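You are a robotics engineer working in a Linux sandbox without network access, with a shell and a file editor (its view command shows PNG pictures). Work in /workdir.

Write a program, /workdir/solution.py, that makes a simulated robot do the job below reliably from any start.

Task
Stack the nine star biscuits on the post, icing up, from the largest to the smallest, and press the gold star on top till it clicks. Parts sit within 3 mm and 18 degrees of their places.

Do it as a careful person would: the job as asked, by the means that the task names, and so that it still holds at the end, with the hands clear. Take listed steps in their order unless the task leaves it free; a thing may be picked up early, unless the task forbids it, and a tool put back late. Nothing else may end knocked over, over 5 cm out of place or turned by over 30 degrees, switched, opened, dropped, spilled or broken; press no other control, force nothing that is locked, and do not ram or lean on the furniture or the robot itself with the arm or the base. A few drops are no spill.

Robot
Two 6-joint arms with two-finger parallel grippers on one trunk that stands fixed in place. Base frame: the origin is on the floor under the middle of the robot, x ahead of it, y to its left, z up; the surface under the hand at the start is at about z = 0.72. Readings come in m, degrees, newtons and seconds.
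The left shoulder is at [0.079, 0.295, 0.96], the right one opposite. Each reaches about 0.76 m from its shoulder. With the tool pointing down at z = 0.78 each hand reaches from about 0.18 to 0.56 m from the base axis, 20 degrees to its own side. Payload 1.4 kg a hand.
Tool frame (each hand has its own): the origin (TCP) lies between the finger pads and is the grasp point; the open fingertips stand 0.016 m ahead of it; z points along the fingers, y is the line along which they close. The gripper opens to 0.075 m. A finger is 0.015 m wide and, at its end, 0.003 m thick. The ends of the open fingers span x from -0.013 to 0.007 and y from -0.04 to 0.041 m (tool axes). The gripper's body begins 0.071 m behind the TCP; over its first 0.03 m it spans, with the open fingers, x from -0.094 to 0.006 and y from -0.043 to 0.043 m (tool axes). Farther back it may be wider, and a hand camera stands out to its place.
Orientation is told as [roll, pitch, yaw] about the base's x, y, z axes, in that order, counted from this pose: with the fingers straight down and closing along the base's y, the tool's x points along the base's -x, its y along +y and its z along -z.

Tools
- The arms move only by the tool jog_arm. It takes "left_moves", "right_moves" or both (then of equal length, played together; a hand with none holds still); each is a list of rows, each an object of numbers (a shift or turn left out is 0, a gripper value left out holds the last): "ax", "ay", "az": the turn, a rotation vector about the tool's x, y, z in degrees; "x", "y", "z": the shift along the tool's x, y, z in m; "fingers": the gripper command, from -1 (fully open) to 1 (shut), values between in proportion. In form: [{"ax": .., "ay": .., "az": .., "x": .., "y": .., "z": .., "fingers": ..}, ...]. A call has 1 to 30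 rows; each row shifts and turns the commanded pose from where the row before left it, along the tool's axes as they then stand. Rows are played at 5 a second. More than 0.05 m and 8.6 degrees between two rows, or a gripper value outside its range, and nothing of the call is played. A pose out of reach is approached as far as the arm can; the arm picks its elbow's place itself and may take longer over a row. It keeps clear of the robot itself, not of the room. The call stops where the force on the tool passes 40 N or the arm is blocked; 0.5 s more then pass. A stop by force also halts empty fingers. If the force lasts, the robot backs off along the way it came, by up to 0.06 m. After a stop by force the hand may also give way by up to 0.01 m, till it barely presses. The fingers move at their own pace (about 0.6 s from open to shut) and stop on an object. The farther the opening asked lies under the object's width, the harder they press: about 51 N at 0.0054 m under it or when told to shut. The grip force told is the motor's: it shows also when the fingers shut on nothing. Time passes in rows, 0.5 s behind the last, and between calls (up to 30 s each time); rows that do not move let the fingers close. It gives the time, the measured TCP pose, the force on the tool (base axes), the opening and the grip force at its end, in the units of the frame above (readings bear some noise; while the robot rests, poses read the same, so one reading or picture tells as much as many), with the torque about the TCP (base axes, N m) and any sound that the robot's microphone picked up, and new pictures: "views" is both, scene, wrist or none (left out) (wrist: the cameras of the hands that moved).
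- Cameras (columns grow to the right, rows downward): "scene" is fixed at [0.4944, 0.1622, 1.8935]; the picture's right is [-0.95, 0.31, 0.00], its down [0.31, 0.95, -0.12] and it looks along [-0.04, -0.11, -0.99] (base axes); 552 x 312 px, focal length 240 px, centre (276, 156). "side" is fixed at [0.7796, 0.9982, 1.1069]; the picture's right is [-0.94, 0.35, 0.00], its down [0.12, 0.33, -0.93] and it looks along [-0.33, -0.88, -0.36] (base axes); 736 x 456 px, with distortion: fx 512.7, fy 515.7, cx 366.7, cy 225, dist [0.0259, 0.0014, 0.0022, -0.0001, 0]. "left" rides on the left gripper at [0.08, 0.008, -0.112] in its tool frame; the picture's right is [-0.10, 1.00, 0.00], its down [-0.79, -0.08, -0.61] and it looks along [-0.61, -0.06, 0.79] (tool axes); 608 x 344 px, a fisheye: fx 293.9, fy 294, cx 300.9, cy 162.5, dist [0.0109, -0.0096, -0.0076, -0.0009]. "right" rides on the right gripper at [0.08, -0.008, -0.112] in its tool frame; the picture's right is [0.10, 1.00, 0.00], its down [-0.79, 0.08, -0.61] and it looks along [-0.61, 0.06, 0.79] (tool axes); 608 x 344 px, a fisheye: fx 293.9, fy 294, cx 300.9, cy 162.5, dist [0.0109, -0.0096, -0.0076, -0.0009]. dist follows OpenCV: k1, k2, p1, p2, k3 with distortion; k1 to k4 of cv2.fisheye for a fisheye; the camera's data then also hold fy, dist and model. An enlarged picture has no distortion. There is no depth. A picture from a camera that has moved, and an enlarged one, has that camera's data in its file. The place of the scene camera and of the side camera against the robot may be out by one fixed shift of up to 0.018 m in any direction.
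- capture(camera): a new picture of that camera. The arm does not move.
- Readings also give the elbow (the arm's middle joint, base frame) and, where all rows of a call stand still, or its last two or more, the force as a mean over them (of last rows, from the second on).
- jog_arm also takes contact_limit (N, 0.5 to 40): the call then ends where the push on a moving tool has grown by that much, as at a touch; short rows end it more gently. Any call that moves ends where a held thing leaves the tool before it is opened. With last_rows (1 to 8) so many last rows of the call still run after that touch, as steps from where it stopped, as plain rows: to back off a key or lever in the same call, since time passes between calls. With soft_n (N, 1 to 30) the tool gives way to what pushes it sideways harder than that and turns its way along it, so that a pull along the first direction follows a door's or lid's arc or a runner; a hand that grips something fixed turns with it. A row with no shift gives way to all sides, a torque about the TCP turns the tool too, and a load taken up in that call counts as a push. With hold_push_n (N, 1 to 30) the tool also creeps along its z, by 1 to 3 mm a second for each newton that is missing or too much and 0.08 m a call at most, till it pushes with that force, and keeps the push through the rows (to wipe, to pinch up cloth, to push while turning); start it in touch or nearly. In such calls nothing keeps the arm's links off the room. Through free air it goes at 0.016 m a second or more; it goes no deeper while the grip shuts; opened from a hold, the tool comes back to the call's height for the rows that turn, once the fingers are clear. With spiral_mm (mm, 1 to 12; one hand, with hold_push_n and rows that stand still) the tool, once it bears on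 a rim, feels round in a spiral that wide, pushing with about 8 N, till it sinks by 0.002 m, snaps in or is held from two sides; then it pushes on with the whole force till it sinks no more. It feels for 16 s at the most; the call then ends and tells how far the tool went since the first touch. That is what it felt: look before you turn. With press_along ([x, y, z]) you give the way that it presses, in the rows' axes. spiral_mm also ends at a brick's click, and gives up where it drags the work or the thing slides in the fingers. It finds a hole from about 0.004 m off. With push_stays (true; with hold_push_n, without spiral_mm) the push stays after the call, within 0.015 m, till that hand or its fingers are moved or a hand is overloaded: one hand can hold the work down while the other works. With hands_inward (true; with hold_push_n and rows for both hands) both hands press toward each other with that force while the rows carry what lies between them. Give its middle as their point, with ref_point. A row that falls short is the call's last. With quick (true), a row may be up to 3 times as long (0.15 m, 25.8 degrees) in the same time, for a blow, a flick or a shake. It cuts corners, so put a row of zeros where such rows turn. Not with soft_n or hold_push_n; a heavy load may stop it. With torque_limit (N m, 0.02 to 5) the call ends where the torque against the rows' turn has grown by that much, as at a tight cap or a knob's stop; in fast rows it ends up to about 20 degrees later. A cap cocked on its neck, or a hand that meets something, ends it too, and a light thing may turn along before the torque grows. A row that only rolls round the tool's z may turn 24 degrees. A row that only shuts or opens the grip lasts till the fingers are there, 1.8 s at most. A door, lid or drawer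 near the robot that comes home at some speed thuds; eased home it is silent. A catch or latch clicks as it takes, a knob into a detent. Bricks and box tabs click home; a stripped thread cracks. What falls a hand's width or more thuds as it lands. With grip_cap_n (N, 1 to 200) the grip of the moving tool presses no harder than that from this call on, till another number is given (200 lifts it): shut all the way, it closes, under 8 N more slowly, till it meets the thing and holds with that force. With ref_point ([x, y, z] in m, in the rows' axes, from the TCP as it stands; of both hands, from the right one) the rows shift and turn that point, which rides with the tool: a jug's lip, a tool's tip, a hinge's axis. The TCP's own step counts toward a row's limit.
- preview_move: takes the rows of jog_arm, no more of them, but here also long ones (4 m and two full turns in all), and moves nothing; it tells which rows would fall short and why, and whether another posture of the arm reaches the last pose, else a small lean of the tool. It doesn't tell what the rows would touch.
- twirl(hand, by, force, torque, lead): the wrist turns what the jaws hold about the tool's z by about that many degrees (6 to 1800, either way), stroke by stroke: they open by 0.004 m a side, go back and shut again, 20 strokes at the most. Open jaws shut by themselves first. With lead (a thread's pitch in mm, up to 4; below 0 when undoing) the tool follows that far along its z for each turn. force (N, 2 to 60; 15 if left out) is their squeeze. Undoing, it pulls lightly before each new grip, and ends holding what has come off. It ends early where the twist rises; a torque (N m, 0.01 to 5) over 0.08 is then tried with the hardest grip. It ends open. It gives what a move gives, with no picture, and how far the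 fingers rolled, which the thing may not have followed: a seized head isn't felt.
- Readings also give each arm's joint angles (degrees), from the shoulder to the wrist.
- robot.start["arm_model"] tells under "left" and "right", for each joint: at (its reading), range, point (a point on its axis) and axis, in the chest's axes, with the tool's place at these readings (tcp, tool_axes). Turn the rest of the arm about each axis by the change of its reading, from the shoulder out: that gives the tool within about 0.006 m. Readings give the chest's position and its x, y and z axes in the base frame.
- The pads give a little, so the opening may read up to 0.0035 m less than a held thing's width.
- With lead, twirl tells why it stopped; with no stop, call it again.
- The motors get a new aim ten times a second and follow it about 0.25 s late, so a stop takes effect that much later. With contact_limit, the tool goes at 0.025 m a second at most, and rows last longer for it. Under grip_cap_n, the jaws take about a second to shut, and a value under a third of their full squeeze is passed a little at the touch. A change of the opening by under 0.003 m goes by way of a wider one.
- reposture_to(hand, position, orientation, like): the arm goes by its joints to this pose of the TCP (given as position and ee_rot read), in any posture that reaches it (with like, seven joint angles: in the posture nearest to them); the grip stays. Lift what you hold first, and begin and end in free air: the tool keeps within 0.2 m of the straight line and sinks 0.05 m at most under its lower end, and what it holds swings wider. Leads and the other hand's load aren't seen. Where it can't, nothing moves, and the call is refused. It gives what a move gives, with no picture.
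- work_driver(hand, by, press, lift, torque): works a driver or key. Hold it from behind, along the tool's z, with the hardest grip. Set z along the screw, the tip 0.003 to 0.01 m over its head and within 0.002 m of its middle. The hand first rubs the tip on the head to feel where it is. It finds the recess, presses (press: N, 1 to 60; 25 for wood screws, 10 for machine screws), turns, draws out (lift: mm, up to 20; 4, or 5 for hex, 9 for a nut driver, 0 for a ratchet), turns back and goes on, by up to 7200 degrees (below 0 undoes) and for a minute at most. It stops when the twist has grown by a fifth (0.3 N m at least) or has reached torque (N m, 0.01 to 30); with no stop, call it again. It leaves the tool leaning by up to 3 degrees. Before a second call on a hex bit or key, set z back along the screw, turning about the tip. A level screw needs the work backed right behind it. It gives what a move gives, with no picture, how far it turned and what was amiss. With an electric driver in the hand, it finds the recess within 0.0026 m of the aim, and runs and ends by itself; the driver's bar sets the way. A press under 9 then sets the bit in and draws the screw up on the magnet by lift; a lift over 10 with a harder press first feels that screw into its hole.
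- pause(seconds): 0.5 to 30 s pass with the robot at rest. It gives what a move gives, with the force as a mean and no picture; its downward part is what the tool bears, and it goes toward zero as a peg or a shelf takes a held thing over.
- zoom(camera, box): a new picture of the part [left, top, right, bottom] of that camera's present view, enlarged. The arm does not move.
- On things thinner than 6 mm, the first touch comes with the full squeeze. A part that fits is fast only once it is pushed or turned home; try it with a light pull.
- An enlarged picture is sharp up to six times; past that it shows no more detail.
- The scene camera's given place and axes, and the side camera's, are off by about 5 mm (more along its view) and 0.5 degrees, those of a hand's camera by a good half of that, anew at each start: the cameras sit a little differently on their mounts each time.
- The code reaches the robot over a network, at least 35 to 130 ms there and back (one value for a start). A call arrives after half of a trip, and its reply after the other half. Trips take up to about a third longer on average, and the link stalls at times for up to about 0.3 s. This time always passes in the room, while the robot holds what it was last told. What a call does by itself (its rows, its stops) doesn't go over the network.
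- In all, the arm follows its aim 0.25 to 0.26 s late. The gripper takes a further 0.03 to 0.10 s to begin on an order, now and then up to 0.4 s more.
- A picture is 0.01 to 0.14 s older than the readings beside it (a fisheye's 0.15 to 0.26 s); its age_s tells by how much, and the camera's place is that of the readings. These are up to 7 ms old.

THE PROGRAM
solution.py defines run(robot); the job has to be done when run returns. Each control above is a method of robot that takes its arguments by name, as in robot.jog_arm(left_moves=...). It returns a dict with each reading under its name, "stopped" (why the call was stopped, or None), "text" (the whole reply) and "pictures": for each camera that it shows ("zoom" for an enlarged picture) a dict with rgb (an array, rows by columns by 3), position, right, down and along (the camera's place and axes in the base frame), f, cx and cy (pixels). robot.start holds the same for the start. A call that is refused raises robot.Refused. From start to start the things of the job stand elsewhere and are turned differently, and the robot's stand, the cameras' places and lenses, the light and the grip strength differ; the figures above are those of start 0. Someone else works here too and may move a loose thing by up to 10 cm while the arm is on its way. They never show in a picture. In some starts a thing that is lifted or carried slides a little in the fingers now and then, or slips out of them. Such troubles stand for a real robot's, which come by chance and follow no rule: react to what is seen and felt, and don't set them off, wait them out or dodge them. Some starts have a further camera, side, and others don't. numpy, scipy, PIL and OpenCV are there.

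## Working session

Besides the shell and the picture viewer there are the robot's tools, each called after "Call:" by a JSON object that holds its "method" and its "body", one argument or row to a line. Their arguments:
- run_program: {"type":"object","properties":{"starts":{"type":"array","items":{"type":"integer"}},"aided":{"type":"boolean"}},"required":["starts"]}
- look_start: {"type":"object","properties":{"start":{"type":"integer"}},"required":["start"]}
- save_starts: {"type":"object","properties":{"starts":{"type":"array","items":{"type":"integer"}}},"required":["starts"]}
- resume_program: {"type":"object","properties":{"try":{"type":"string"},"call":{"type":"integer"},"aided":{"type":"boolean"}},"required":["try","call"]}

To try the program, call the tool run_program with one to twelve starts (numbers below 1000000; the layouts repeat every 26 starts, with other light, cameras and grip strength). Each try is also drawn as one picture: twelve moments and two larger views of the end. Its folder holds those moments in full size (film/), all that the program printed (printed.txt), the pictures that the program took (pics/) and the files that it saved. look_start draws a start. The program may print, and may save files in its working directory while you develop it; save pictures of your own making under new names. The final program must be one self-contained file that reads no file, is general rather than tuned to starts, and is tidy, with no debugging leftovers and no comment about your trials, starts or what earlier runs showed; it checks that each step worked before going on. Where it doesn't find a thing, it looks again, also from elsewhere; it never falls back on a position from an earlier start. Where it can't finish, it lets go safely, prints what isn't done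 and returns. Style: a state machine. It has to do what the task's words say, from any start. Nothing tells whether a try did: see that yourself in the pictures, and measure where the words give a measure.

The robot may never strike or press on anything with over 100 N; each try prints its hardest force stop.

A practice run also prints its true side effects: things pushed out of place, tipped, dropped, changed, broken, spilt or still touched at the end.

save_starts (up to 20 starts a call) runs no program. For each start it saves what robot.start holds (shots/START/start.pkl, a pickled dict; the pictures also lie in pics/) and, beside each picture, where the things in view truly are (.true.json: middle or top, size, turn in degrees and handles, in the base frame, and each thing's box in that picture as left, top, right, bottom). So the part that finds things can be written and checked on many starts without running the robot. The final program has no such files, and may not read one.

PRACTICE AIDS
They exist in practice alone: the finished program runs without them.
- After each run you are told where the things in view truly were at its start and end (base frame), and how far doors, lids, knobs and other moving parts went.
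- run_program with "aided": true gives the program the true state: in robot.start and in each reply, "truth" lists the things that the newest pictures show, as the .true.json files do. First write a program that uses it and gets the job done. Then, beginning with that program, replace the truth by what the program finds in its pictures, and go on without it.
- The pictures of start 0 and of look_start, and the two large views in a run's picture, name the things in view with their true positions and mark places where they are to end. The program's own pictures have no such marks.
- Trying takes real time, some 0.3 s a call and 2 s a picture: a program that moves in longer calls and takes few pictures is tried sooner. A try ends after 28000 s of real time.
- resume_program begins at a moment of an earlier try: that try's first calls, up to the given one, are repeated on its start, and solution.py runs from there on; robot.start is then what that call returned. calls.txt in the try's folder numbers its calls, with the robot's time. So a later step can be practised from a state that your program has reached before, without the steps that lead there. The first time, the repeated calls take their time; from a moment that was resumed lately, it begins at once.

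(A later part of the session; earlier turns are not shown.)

Call:
{"method": "run_program", "body": {
  "starts": [166,167,168,169,170,171,172,173,174,175,176,177],
  "aided": false
}}

```text
start 166: the program ran to its end; ended at 437 s after 334 calls; force stops 0; side effects: none; picture: runs/071_start166/film.png
truly, at the start (base frame, m): iced star biscuit middle [0.688, 0.025, 0.726], turned -24.0 degrees; iced star biscuit middle [0.481, 0.474, 0.73], turned -31.0 degrees; iced star biscuit middle [0.563, 0.257, 0.73], turned -71.0 degrees; iced star biscuit middle [0.616, -0.154, 0.73], turned -39.0 degrees; iced star biscuit middle [0.508, -0.332, 0.73], turned -39.0 degrees; iced star biscuit middle [0.373, 0.277, 0.726], turned 51.0 degrees; iced star biscuit middle [0.759, 0.224, 0.726], turned -147.0 degrees; iced star biscuit middle [0.503, -0.096, 0.73], turned 154.0 degrees; iced star biscuit middle [0.372, 0.082, 0.726], turned -4.0 degrees; gold star finial middle [0.295, -0.1, 0.743], turned 66.0 degrees; biscuit tree stand middle [0.47, 0.08, 0.79], turned -90.0 degrees; baking sheet middle [0.52, 0.355, 0.724], turned -90.0 degrees; baking sheet middle [0.564, -0.203, 0.724], turned -92.0 degrees
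truly, at the end (base frame, m): iced star biscuit middle [0.47, 0.08, 0.742], turned -30.0 degrees; iced star biscuit middle [0.47, 0.08, 0.754], turned -91.0 degrees; iced star biscuit middle [0.47, 0.08, 0.766], turned -89.0 degrees; iced star biscuit middle [0.47, 0.08, 0.778], turned -30.0 degrees; iced star biscuit middle [0.47, 0.08, 0.79], turned -30.0 degrees; iced star biscuit middle [0.47, 0.08, 0.802], turned 30.0 degrees; iced star biscuit middle [0.47, 0.08, 0.814], turned -150.0 degrees; iced star biscuit middle [0.47, 0.08, 0.826], turned 149.0 degrees; iced star biscuit middle [0.47, 0.08, 0.838], turned -30.0 degrees; gold star finial middle [0.47, 0.08, 0.871], turned 152.0 degrees
The nine biscuits are stacked and the gold star has clicked.

start 167: the program ran to its end; ended at 395 s after 297 calls; force stops 0; side effects: none; picture: runs/071_start167/film.png
truly, at the start (base frame, m): iced star biscuit middle [0.656, 0.125, 0.726], turned -101.0 degrees; iced star biscuit middle [0.488, 0.463, 0.73], turned -125.0 degrees; iced star biscuit middle [0.563, 0.307, 0.73], turned -71.0 degrees; iced star biscuit middle [0.509, -0.287, 0.73], turned 73.0 degrees; iced star biscuit middle [0.307, -0.118, 0.726], turned -106.0 degrees; iced star biscuit middle [0.285, 0.207, 0.726], turned 73.0 degrees; iced star biscuit middle [0.71, 0.262, 0.726], turned -69.0 degrees; iced star biscuit middle [0.573, -0.025, 0.73], turned 38.0 degrees; iced star biscuit middle [0.47, 0.307, 0.73], turned 87.0 degrees; gold star finial middle [0.559, -0.413, 0.743], turned 136.0 degrees; biscuit tree stand middle [0.47, 0.13, 0.79], turned -90.0 degrees; baking sheet middle [0.52, -0.145, 0.724], turned -90.0 degrees; baking sheet middle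 [0.52, 0.405, 0.724], turned -90.0 degrees
truly, at the end (base frame, m): iced star biscuit middle [0.47, 0.13, 0.742], turned -90.0 degrees; iced star biscuit middle [0.47, 0.13, 0.754], turned -149.0 degrees; iced star biscuit middle [0.47, 0.13, 0.766], turned -90.0 degrees; iced star biscuit middle [0.47, 0.13, 0.778], turned 91.0 degrees; iced star biscuit middle [0.47, 0.13, 0.79], turned -153.0 degrees; iced star biscuit middle [0.47, 0.13, 0.802], turned 29.0 degrees; iced star biscuit middle [0.47, 0.13, 0.814], turned -90.0 degrees; iced star biscuit middle [0.47, 0.13, 0.826], turned 30.0 degrees; iced star biscuit middle [0.47, 0.13, 0.838], turned 30.0 degrees; gold star finial middle [0.47, 0.13, 0.871], turned -134.0 degrees
The nine biscuits are stacked and the gold star has clicked.

start 168: the program ran to its end; ended at 443 s after 331 calls; force stops 0; side effects: none; picture: runs/071_start168/film.png
truly, at the start (base frame, m): iced star biscuit middle [0.587, -0.16, 0.73], turned -29.0 degrees; iced star biscuit middle [0.415, 0.488, 0.73], turned -40.0 degrees; iced star biscuit middle [0.422, 0.277, 0.73], turned 177.0 degrees; iced star biscuit middle [0.723, -0.325, 0.726], turned 44.0 degrees; iced star biscuit middle [0.551, -0.297, 0.73], turned -23.0 degrees; iced star biscuit middle [0.283, 0.368, 0.726], turned 147.0 degrees; iced star biscuit middle [0.511, 0.387, 0.73], turned -101.0 degrees; iced star biscuit middle [0.368, -0.039, 0.726], turned -68.0 degrees; iced star biscuit middle [0.365, 0.108, 0.726], turned 7.0 degrees; gold star finial middle [0.347, -0.194, 0.743], turned -155.0 degrees; biscuit tree stand middle [0.47, 0.08, 0.79], turned -90.0 degrees; baking sheet middle [0.434, 0.364, 0.724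], turned -99.0 degrees
truly, at the end (base frame, m): iced star biscuit middle [0.47, 0.08, 0.742], turned -29.0 degrees; iced star biscuit middle [0.47, 0.08, 0.754], turned -94.0 degrees; iced star biscuit middle [0.47, 0.08, 0.766], turned 150.0 degrees; iced star biscuit middle [0.47, 0.08, 0.778], turned 90.0 degrees; iced star biscuit middle [0.47, 0.08, 0.79], turned 30.0 degrees; iced star biscuit middle [0.47, 0.08, 0.802], turned 30.0 degrees; iced star biscuit middle [0.47, 0.08, 0.814], turned -152.0 degrees; iced star biscuit middle [0.47, 0.08, 0.826], turned -30.0 degrees; iced star biscuit middle [0.47, 0.08, 0.838], turned 30.0 degrees; gold star finial middle [0.47, 0.08, 0.871], turned -135.0 degrees
The nine biscuits are stacked and the gold star has clicked.

start 169: the program ran to its end; ended at 381 s after 275 calls; force stops 0; side effects: none; picture: runs/071_start169/film.png
truly, at the start (base frame, m): iced star biscuit middle [0.498, -0.084, 0.73], turned -77.0 degrees; iced star biscuit middle [0.567, 0.491, 0.73], turned -33.0 degrees; iced star biscuit middle [0.588, 0.258, 0.73], turned 85.0 degrees; iced star biscuit middle [0.549, -0.229, 0.73], turned -39.0 degrees; iced star biscuit middle [0.416, -0.446, 0.726], turned 76.0 degrees; iced star biscuit middle [0.384, 0.219, 0.726], turned 176.0 degrees; iced star biscuit middle [0.657, 0.397, 0.73], turned -66.0 degrees; iced star biscuit middle [0.427, -0.211, 0.73], turned 70.0 degrees; iced star biscuit middle [0.62, 0.089, 0.726], turned -173.0 degrees; gold star finial middle [0.73, -0.307, 0.743], turned -41.0 degrees; baking sheet middle [0.601, 0.371, 0.724], turned -92.0 degrees; baking sheet middle [0.498, -0.196, 0.724], turned -86.0 degrees
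truly, at the end (base frame, m): iced star biscuit middle [0.47, 0.08, 0.742], turned -88.0 degrees; iced star biscuit middle [0.47, 0.08, 0.754], turned -91.0 degrees; iced star biscuit middle [0.47, 0.08, 0.766], turned 30.0 degrees; iced star biscuit middle [0.47, 0.08, 0.778], turned -29.0 degrees; iced star biscuit middle [0.47, 0.08, 0.79], turned 148.0 degrees; iced star biscuit middle [0.47, 0.08, 0.802], turned 150.0 degrees; iced star biscuit middle [0.47, 0.08, 0.814], turned -94.0 degrees; iced star biscuit middle [0.47, 0.08, 0.826], turned 90.0 degrees; iced star biscuit middle [0.47, 0.08, 0.838], turned -149.0 degrees; gold star finial middle [0.47, 0.08, 0.871], turned 43.0 degrees
The nine biscuits are stacked and the gold star has clicked.

start 170: the program ran to its end; ended at 506 s after 373 calls; force stops 0; side effects: none; picture: runs/071_start170/film.png
truly, at the start (base frame, m): iced star biscuit middle [0.695, 0.019, 0.726], turned -79.0 degrees; iced star biscuit middle [0.481, 0.474, 0.73], turned -31.0 degrees; iced star biscuit middle [0.563, 0.257, 0.73], turned -71.0 degrees; iced star biscuit middle [0.534, -0.235, 0.73], turned 104.0 degrees; iced star biscuit middle [0.536, -0.362, 0.73], turned -30.0 degrees; iced star biscuit middle [0.346, 0.113, 0.726], turned 155.0 degrees; iced star biscuit middle [0.768, 0.367, 0.726], turned -1.0 degrees; iced star biscuit middle [0.294, -0.115, 0.726], turned 68.0 degrees; iced star biscuit middle [0.439, 0.322, 0.73], turned -137.0 degrees; gold star finial middle [0.583, -0.051, 0.747], turned -151.0 degrees; baking sheet middle [0.52, 0.355, 0.724], turned -90.0 degrees; baking sheet middle [0.57, -0.227, 0.724], turned -82.0 degrees
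truly, at the end (base frame, m): iced star biscuit middle [0.47, 0.08, 0.742], turned -91.0 degrees; iced star biscuit middle [0.47, 0.08, 0.754], turned -87.0 degrees; iced star biscuit middle [0.47, 0.08, 0.766], turned -90.0 degrees; iced star biscuit middle [0.47, 0.08, 0.778], turned 152.0 degrees; iced star biscuit middle [0.47, 0.08, 0.79], turned 30.0 degrees; iced star biscuit middle [0.47, 0.08, 0.802], turned 148.0 degrees; iced star biscuit middle [0.47, 0.08, 0.814], turned -33.0 degrees; iced star biscuit middle [0.47, 0.08, 0.826], turned 150.0 degrees; iced star biscuit middle [0.47, 0.08, 0.838], turned -148.0 degrees; gold star finial middle [0.47, 0.08, 0.871], turned -137.0 degrees
The nine biscuits are stacked and the gold star has clicked.

start 171: the program ran to its end; ended at 485 s after 344 calls; force stops 0; side effects: none; picture: runs/071_start171/film.png
truly, at the start (base frame, m): iced star biscuit middle [0.505, -0.237, 0.73], turned -88.0 degrees; iced star biscuit middle [0.349, 0.388, 0.73], turned -9.0 degrees; iced star biscuit middle [0.45, 0.169, 0.73], turned 19.0 degrees; iced star biscuit middle [0.48, -0.399, 0.73], turned 168.0 degrees; iced star biscuit middle [0.346, -0.443, 0.73], turned -56.0 degrees; iced star biscuit middle [0.61, -0.039, 0.726], turned 88.0 degrees; iced star biscuit middle [0.47, 0.338, 0.73], turned -42.0 degrees; iced star biscuit middle [0.381, -0.334, 0.73], turned -75.0 degrees; iced star biscuit middle [0.768, 0.206, 0.726], turned -8.0 degrees; gold star finial middle [0.661, -0.53, 0.743], turned 18.0 degrees; baking sheet middle [0.429, 0.292, 0.724], turned -68.0 degrees; baking sheet middle [0.435, -0.335, 0.724], turned -108.0 degrees; biscuit tree stand middle [0.47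, -0.02, 0.79], turned -90.0 degrees
truly, at the end (base frame, m): iced star biscuit middle [0.47, -0.02, 0.742], turned -89.0 degrees; iced star biscuit middle [0.47, -0.02, 0.754], turned -92.0 degrees; iced star biscuit middle [0.47, -0.02, 0.766], turned 28.0 degrees; iced star biscuit middle [0.47, -0.02, 0.778], turned -150.0 degrees; iced star biscuit middle [0.47, -0.02, 0.79], turned 31.0 degrees; iced star biscuit middle [0.47, -0.02, 0.802], turned 86.0 degrees; iced star biscuit middle [0.47, -0.02, 0.814], turned -94.0 degrees; iced star biscuit middle [0.47, -0.02, 0.826], turned -31.0 degrees; iced star biscuit middle [0.47, -0.02, 0.838], turned -30.0 degrees; gold star finial middle [0.47, -0.02, 0.871], turned 32.0 degrees
The nine biscuits are stacked and the gold star has clicked.

start 172: the program ran to its end; ended at 531 s after 367 calls; force stops 0; side effects: none; picture: runs/071_start172/film.png
truly, at the start (base frame, m): iced star biscuit middle [0.481, -0.173, 0.73], turned -144.0 degrees; iced star biscuit middle [0.531, 0.419, 0.73], turned -39.0 degrees; iced star biscuit middle [0.655, -0.004, 0.726], turned -114.0 degrees; iced star biscuit middle [0.568, -0.332, 0.73], turned -43.0 degrees; iced star biscuit middle [0.468, -0.425, 0.73], turned -38.0 degrees; iced star biscuit middle [0.336, 0.174, 0.726], turned 160.0 degrees; iced star biscuit middle [0.592, 0.259, 0.73], turned -16.0 degrees; iced star biscuit middle [0.273, -0.347, 0.726], turned 150.0 degrees; iced star biscuit middle [0.514, 0.273, 0.73], turned 101.0 degrees; gold star finial middle [0.744, -0.233, 0.743], turned -105.0 degrees; biscuit tree stand middle [0.47, -0.02, 0.79], turned -90.0 degrees; baking sheet middle [0.553, 0.296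, 0.724], turned -98.0 degrees; baking sheet middle [0.52, -0.295, 0.724], turned -90.0 degrees
truly, at the end (base frame, m): iced star biscuit middle [0.47, -0.02, 0.742], turned -151.0 degrees; iced star biscuit middle [0.47, -0.02, 0.754], turned -92.0 degrees; iced star biscuit middle [0.47, -0.02, 0.766], turned -86.0 degrees; iced star biscuit middle [0.47, -0.02, 0.778], turned -30.0 degrees; iced star biscuit middle [0.47, -0.02, 0.79], turned 30.0 degrees; iced star biscuit middle [0.47, -0.02, 0.802], turned 150.0 degrees; iced star biscuit middle [0.47, -0.02, 0.814], turned -31.0 degrees; iced star biscuit middle [0.47, -0.02, 0.826], turned -92.0 degrees; iced star biscuit middle [0.47, -0.02, 0.838], turned 89.0 degrees; gold star finial middle [0.47, -0.02, 0.871], turned -126.0 degrees
thread: the hole did not go over the pin
pull: biscuit 3 is out of reach
The nine biscuits are stacked and the gold star has clicked.

start 173: the program ran to its end; ended at 399 s after 279 calls; force stops 0; side effects: none; picture: runs/071_start173/film.png
truly, at the start (base frame, m): iced star biscuit middle [0.581, -0.072, 0.73], turned -72.0 degrees; iced star biscuit middle [0.53, 0.48, 0.73], turned -29.0 degrees; iced star biscuit middle [0.57, 0.225, 0.73], turned -161.0 degrees; iced star biscuit middle [0.589, -0.225, 0.73], turned -44.0 degrees; iced star biscuit middle [0.486, -0.315, 0.73], turned -39.0 degrees; iced star biscuit middle [0.517, 0.348, 0.73], turned -65.0 degrees; iced star biscuit middle [0.626, 0.391, 0.73], turned -62.0 degrees; iced star biscuit middle [0.355, 0.017, 0.726], turned 148.0 degrees; iced star biscuit middle [0.325, 0.138, 0.726], turned 114.0 degrees; gold star finial middle [0.524, -0.448, 0.743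], turned -178.0 degrees; biscuit tree stand middle [0.47, 0.08, 0.79], turned -90.0 degrees; baking sheet middle [0.542, -0.186, 0.724], turned -92.0 degrees; baking sheet middle [0.571, 0.362, 0.724], turned -89.0 degrees
truly, at the end (base frame, m): iced star biscuit middle [0.47, 0.08, 0.742], turned -89.0 degrees; iced star biscuit middle [0.47, 0.08, 0.754], turned -91.0 degrees; iced star biscuit middle [0.47, 0.08, 0.766], turned 151.0 degrees; iced star biscuit middle [0.47, 0.08, 0.778], turned -30.0 degrees; iced star biscuit middle [0.47, 0.08, 0.79], turned -30.0 degrees; iced star biscuit middle [0.47, 0.08, 0.802], turned -88.0 degrees; iced star biscuit middle [0.47, 0.08, 0.814], turned -91.0 degrees; iced star biscuit middle [0.47, 0.08, 0.826], turned 152.0 degrees; iced star biscuit middle [0.47, 0.08, 0.838], turned 150.0 degrees; gold star finial middle [0.47, 0.08, 0.871], turned -135.0 degrees
The nine biscuits are stacked and the gold star has clicked.

start 174: the program ran to its end; ended at 441 s after 290 calls; force stops 0; side effects: none; picture: runs/071_start174/film.png
truly, at the start (base frame, m): iced star biscuit middle [0.665, -0.163, 0.73], turned -78.0 degrees; iced star biscuit middle [0.499, 0.43, 0.73], turned -30.0 degrees; iced star biscuit middle [0.57, 0.201, 0.73], turned 92.0 degrees; iced star biscuit middle [0.583, -0.34, 0.73], turned 91.0 degrees; iced star biscuit middle [0.54, -0.498, 0.726], turned 67.0 degrees; iced star biscuit middle [0.261, 0.263, 0.726], turned 37.0 degrees; iced star biscuit middle [0.593, 0.34, 0.73], turned -63.0 degrees; iced star biscuit middle [0.584, -0.017, 0.726], turned -57.0 degrees; iced star biscuit middle [0.48, 0.214, 0.73], turned 75.0 degrees; gold star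 finial middle [0.308, -0.124, 0.743], turned 170.0 degrees; biscuit tree stand middle [0.47, 0.03, 0.79], turned -90.0 degrees; baking sheet middle [0.539, 0.311, 0.724], turned -89.0 degrees
truly, at the end (base frame, m): iced star biscuit middle [0.47, 0.03, 0.742], turned -31.0 degrees; iced star biscuit middle [0.47, 0.03, 0.754], turned -90.0 degrees; iced star biscuit middle [0.47, 0.03, 0.766], turned 89.0 degrees; iced star biscuit middle [0.47, 0.03, 0.778], turned 148.0 degrees; iced star biscuit middle [0.47, 0.03, 0.79], turned 150.0 degrees; iced star biscuit middle [0.47, 0.03, 0.802], turned -31.0 degrees; iced star biscuit middle [0.47, 0.03, 0.814], turned -89.0 degrees; iced star biscuit middle [0.47, 0.03, 0.826], turned -88.0 degrees; iced star biscuit middle [0.47, 0.03, 0.838], turned 31.0 degrees; gold star finial middle [0.47, 0.03, 0.871], turned -34.0 degrees
The nine biscuits are stacked and the gold star has clicked.

start 175: the program ran to its end; ended at 503 s after 383 calls; force stops 0; side effects: none; picture: runs/071_start175/film.png
truly, at the start (base frame, m): iced star biscuit middle [0.59, -0.097, 0.73], turned -79.0 degrees; iced star biscuit middle [0.481, 0.474, 0.73], turned -31.0 degrees; iced star biscuit middle [0.563, 0.257, 0.73], turned -71.0 degrees; iced star biscuit middle [0.58, -0.25, 0.73], turned -51.0 degrees; iced star biscuit middle [0.468, -0.327, 0.73], turned -46.0 degrees; iced star biscuit middle [0.237, 0.291, 0.726], turned -44.0 degrees; iced star biscuit middle [0.782, 0.309, 0.726], turned -120.0 degrees; iced star biscuit middle [0.481, -0.211, 0.73], turned 164.0 degrees; iced star biscuit middle [0.477, 0.366, 0.73], turned -178.0 degrees; gold star finial middle [0.282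, -0.218, 0.743], turned -54.0 degrees; biscuit tree stand middle [0.47, 0.08, 0.79], turned -90.0 degrees; baking sheet middle [0.52, 0.355, 0.724], turned -90.0 degrees; baking sheet middle [0.538, -0.206, 0.724], turned -98.0 degrees
truly, at the end (base frame, m): iced star biscuit middle [0.47, 0.08, 0.742], turned -87.0 degrees; iced star biscuit middle [0.47, 0.08, 0.754], turned -86.0 degrees; iced star biscuit middle [0.47, 0.08, 0.766], turned -88.0 degrees; iced star biscuit middle [0.47, 0.08, 0.778], turned -30.0 degrees; iced star biscuit middle [0.47, 0.08, 0.79], turned -30.0 degrees; iced star biscuit middle [0.47, 0.08, 0.802], turned -152.0 degrees; iced star biscuit middle [0.47, 0.08, 0.814], turned -151.0 degrees; iced star biscuit middle [0.47, 0.08, 0.826], turned -150.0 degrees; iced star biscuit middle [0.47, 0.08, 0.838], turned 150.0 degrees; gold star finial middle [0.47, 0.08, 0.871], turned -30.0 degrees
The nine biscuits are stacked and the gold star has clicked.

start 176: the program ran to its end; ended at 432 s after 313 calls; force stops 0; side effects: none; picture: runs/071_start176/film.png
truly, at the start (base frame, m): iced star biscuit middle [0.47, -0.073, 0.73], turned -71.0 degrees; iced star biscuit middle [0.534, 0.481, 0.73], turned -35.0 degrees; iced star biscuit middle [0.6, 0.258, 0.73], turned -75.0 degrees; iced star biscuit middle [0.479, -0.225, 0.73], turned -44.0 degrees; iced star biscuit middle [0.378, -0.317, 0.73], turned -39.0 degrees; iced star biscuit middle [0.509, 0.352, 0.73], turned -71.0 degrees; iced star biscuit middle [0.621, 0.383, 0.73], turned -68.0 degrees; iced star biscuit middle [0.417, -0.484, 0.726], turned 110.0 degrees; iced star biscuit middle [0.345, 0.19, 0.726], turned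 -47.0 degrees; gold star finial middle [0.625, -0.379, 0.743], turned 21.0 degrees; baking sheet middle [0.432, -0.188, 0.724], turned -91.0 degrees; baking sheet middle [0.564, 0.359, 0.724], turned -94.0 degrees; peppermint stick middle [0.39, 0.955, 0.754], turned 0.0 degrees
truly, at the end (base frame, m): iced star biscuit middle [0.47, 0.08, 0.742], turned -88.0 degrees; iced star biscuit middle [0.47, 0.08, 0.754], turned -90.0 degrees; iced star biscuit middle [0.47, 0.08, 0.766], turned -89.0 degrees; iced star biscuit middle [0.47, 0.08, 0.778], turned -31.0 degrees; iced star biscuit middle [0.47, 0.08, 0.79], turned -28.0 degrees; iced star biscuit middle [0.47, 0.08, 0.802], turned -90.0 degrees; iced star biscuit middle [0.47, 0.08, 0.814], turned -90.0 degrees; iced star biscuit middle [0.47, 0.08, 0.826], turned 149.0 degrees; iced star biscuit middle [0.47, 0.081, 0.838], turned -91.0 degrees; gold star finial middle [0.47, 0.08, 0.871], turned 42.0 degrees
The nine biscuits are stacked and the gold star has clicked.

start 177: the program ran to its end; ended at 457 s after 329 calls; force stops 0; side effects: none; picture: runs/071_start177/film.png
truly, at the start (base frame, m): iced star biscuit middle [0.471, -0.188, 0.73], turned -50.0 degrees; iced star biscuit middle [0.519, 0.418, 0.73], turned -149.0 degrees; iced star biscuit middle [0.629, 0.198, 0.73], turned -66.0 degrees; iced star biscuit middle [0.535, -0.326, 0.73], turned -22.0 degrees; iced star biscuit middle [0.474, -0.448, 0.73], turned -18.0 degrees; iced star biscuit middle [0.524, 0.276, 0.73], turned -62.0 degrees; iced star biscuit middle [0.306, 0.025, 0.726], turned 179.0 degrees; iced star biscuit middle [0.353, -0.196, 0.73], turned -174.0 degrees; iced star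 biscuit middle [0.649, 0.003, 0.726], turned 175.0 degrees; gold star finial middle [0.449, -0.33, 0.747], turned -17.0 degrees; baking sheet middle [0.477, -0.308, 0.724], turned -70.0 degrees; biscuit tree stand middle [0.52, -0.02, 0.79], turned -90.0 degrees
truly, at the end (base frame, m): iced star biscuit middle [0.52, -0.02, 0.742], turned -30.0 degrees; iced star biscuit middle [0.52, -0.02, 0.754], turned -147.0 degrees; iced star biscuit middle [0.52, -0.02, 0.766], turned -90.0 degrees; iced star biscuit middle [0.52, -0.02, 0.778], turned 30.0 degrees; iced star biscuit middle [0.52, -0.02, 0.79], turned 29.0 degrees; iced star biscuit middle [0.52, -0.02, 0.802], turned -91.0 degrees; iced star biscuit middle [0.52, -0.02, 0.814], turned -150.0 degrees; iced star biscuit middle [0.52, -0.02, 0.826], turned -152.0 degrees; iced star biscuit middle [0.52, -0.02, 0.838], turned 150.0 degrees; gold star finial middle [0.52, -0.02, 0.871], turned 31.0 degrees
pick: biscuit 2 is not where it was seen
The nine biscuits are stacked and the gold star has clicked.
```

```bash
cd /workdir; md5sum solution.py; ls runs | tail -15; wc -l solution.py
```

```text
de9c15d15b34e553b2431685d869b04d  solution.py
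069_start164
069_start165
070_start161
071_start166
071_start167
071_start168
071_start169
071_start170
071_start171
071_start172
071_start173
071_start174
071_start175
071_start176
071_start177
1629 solution.py
```

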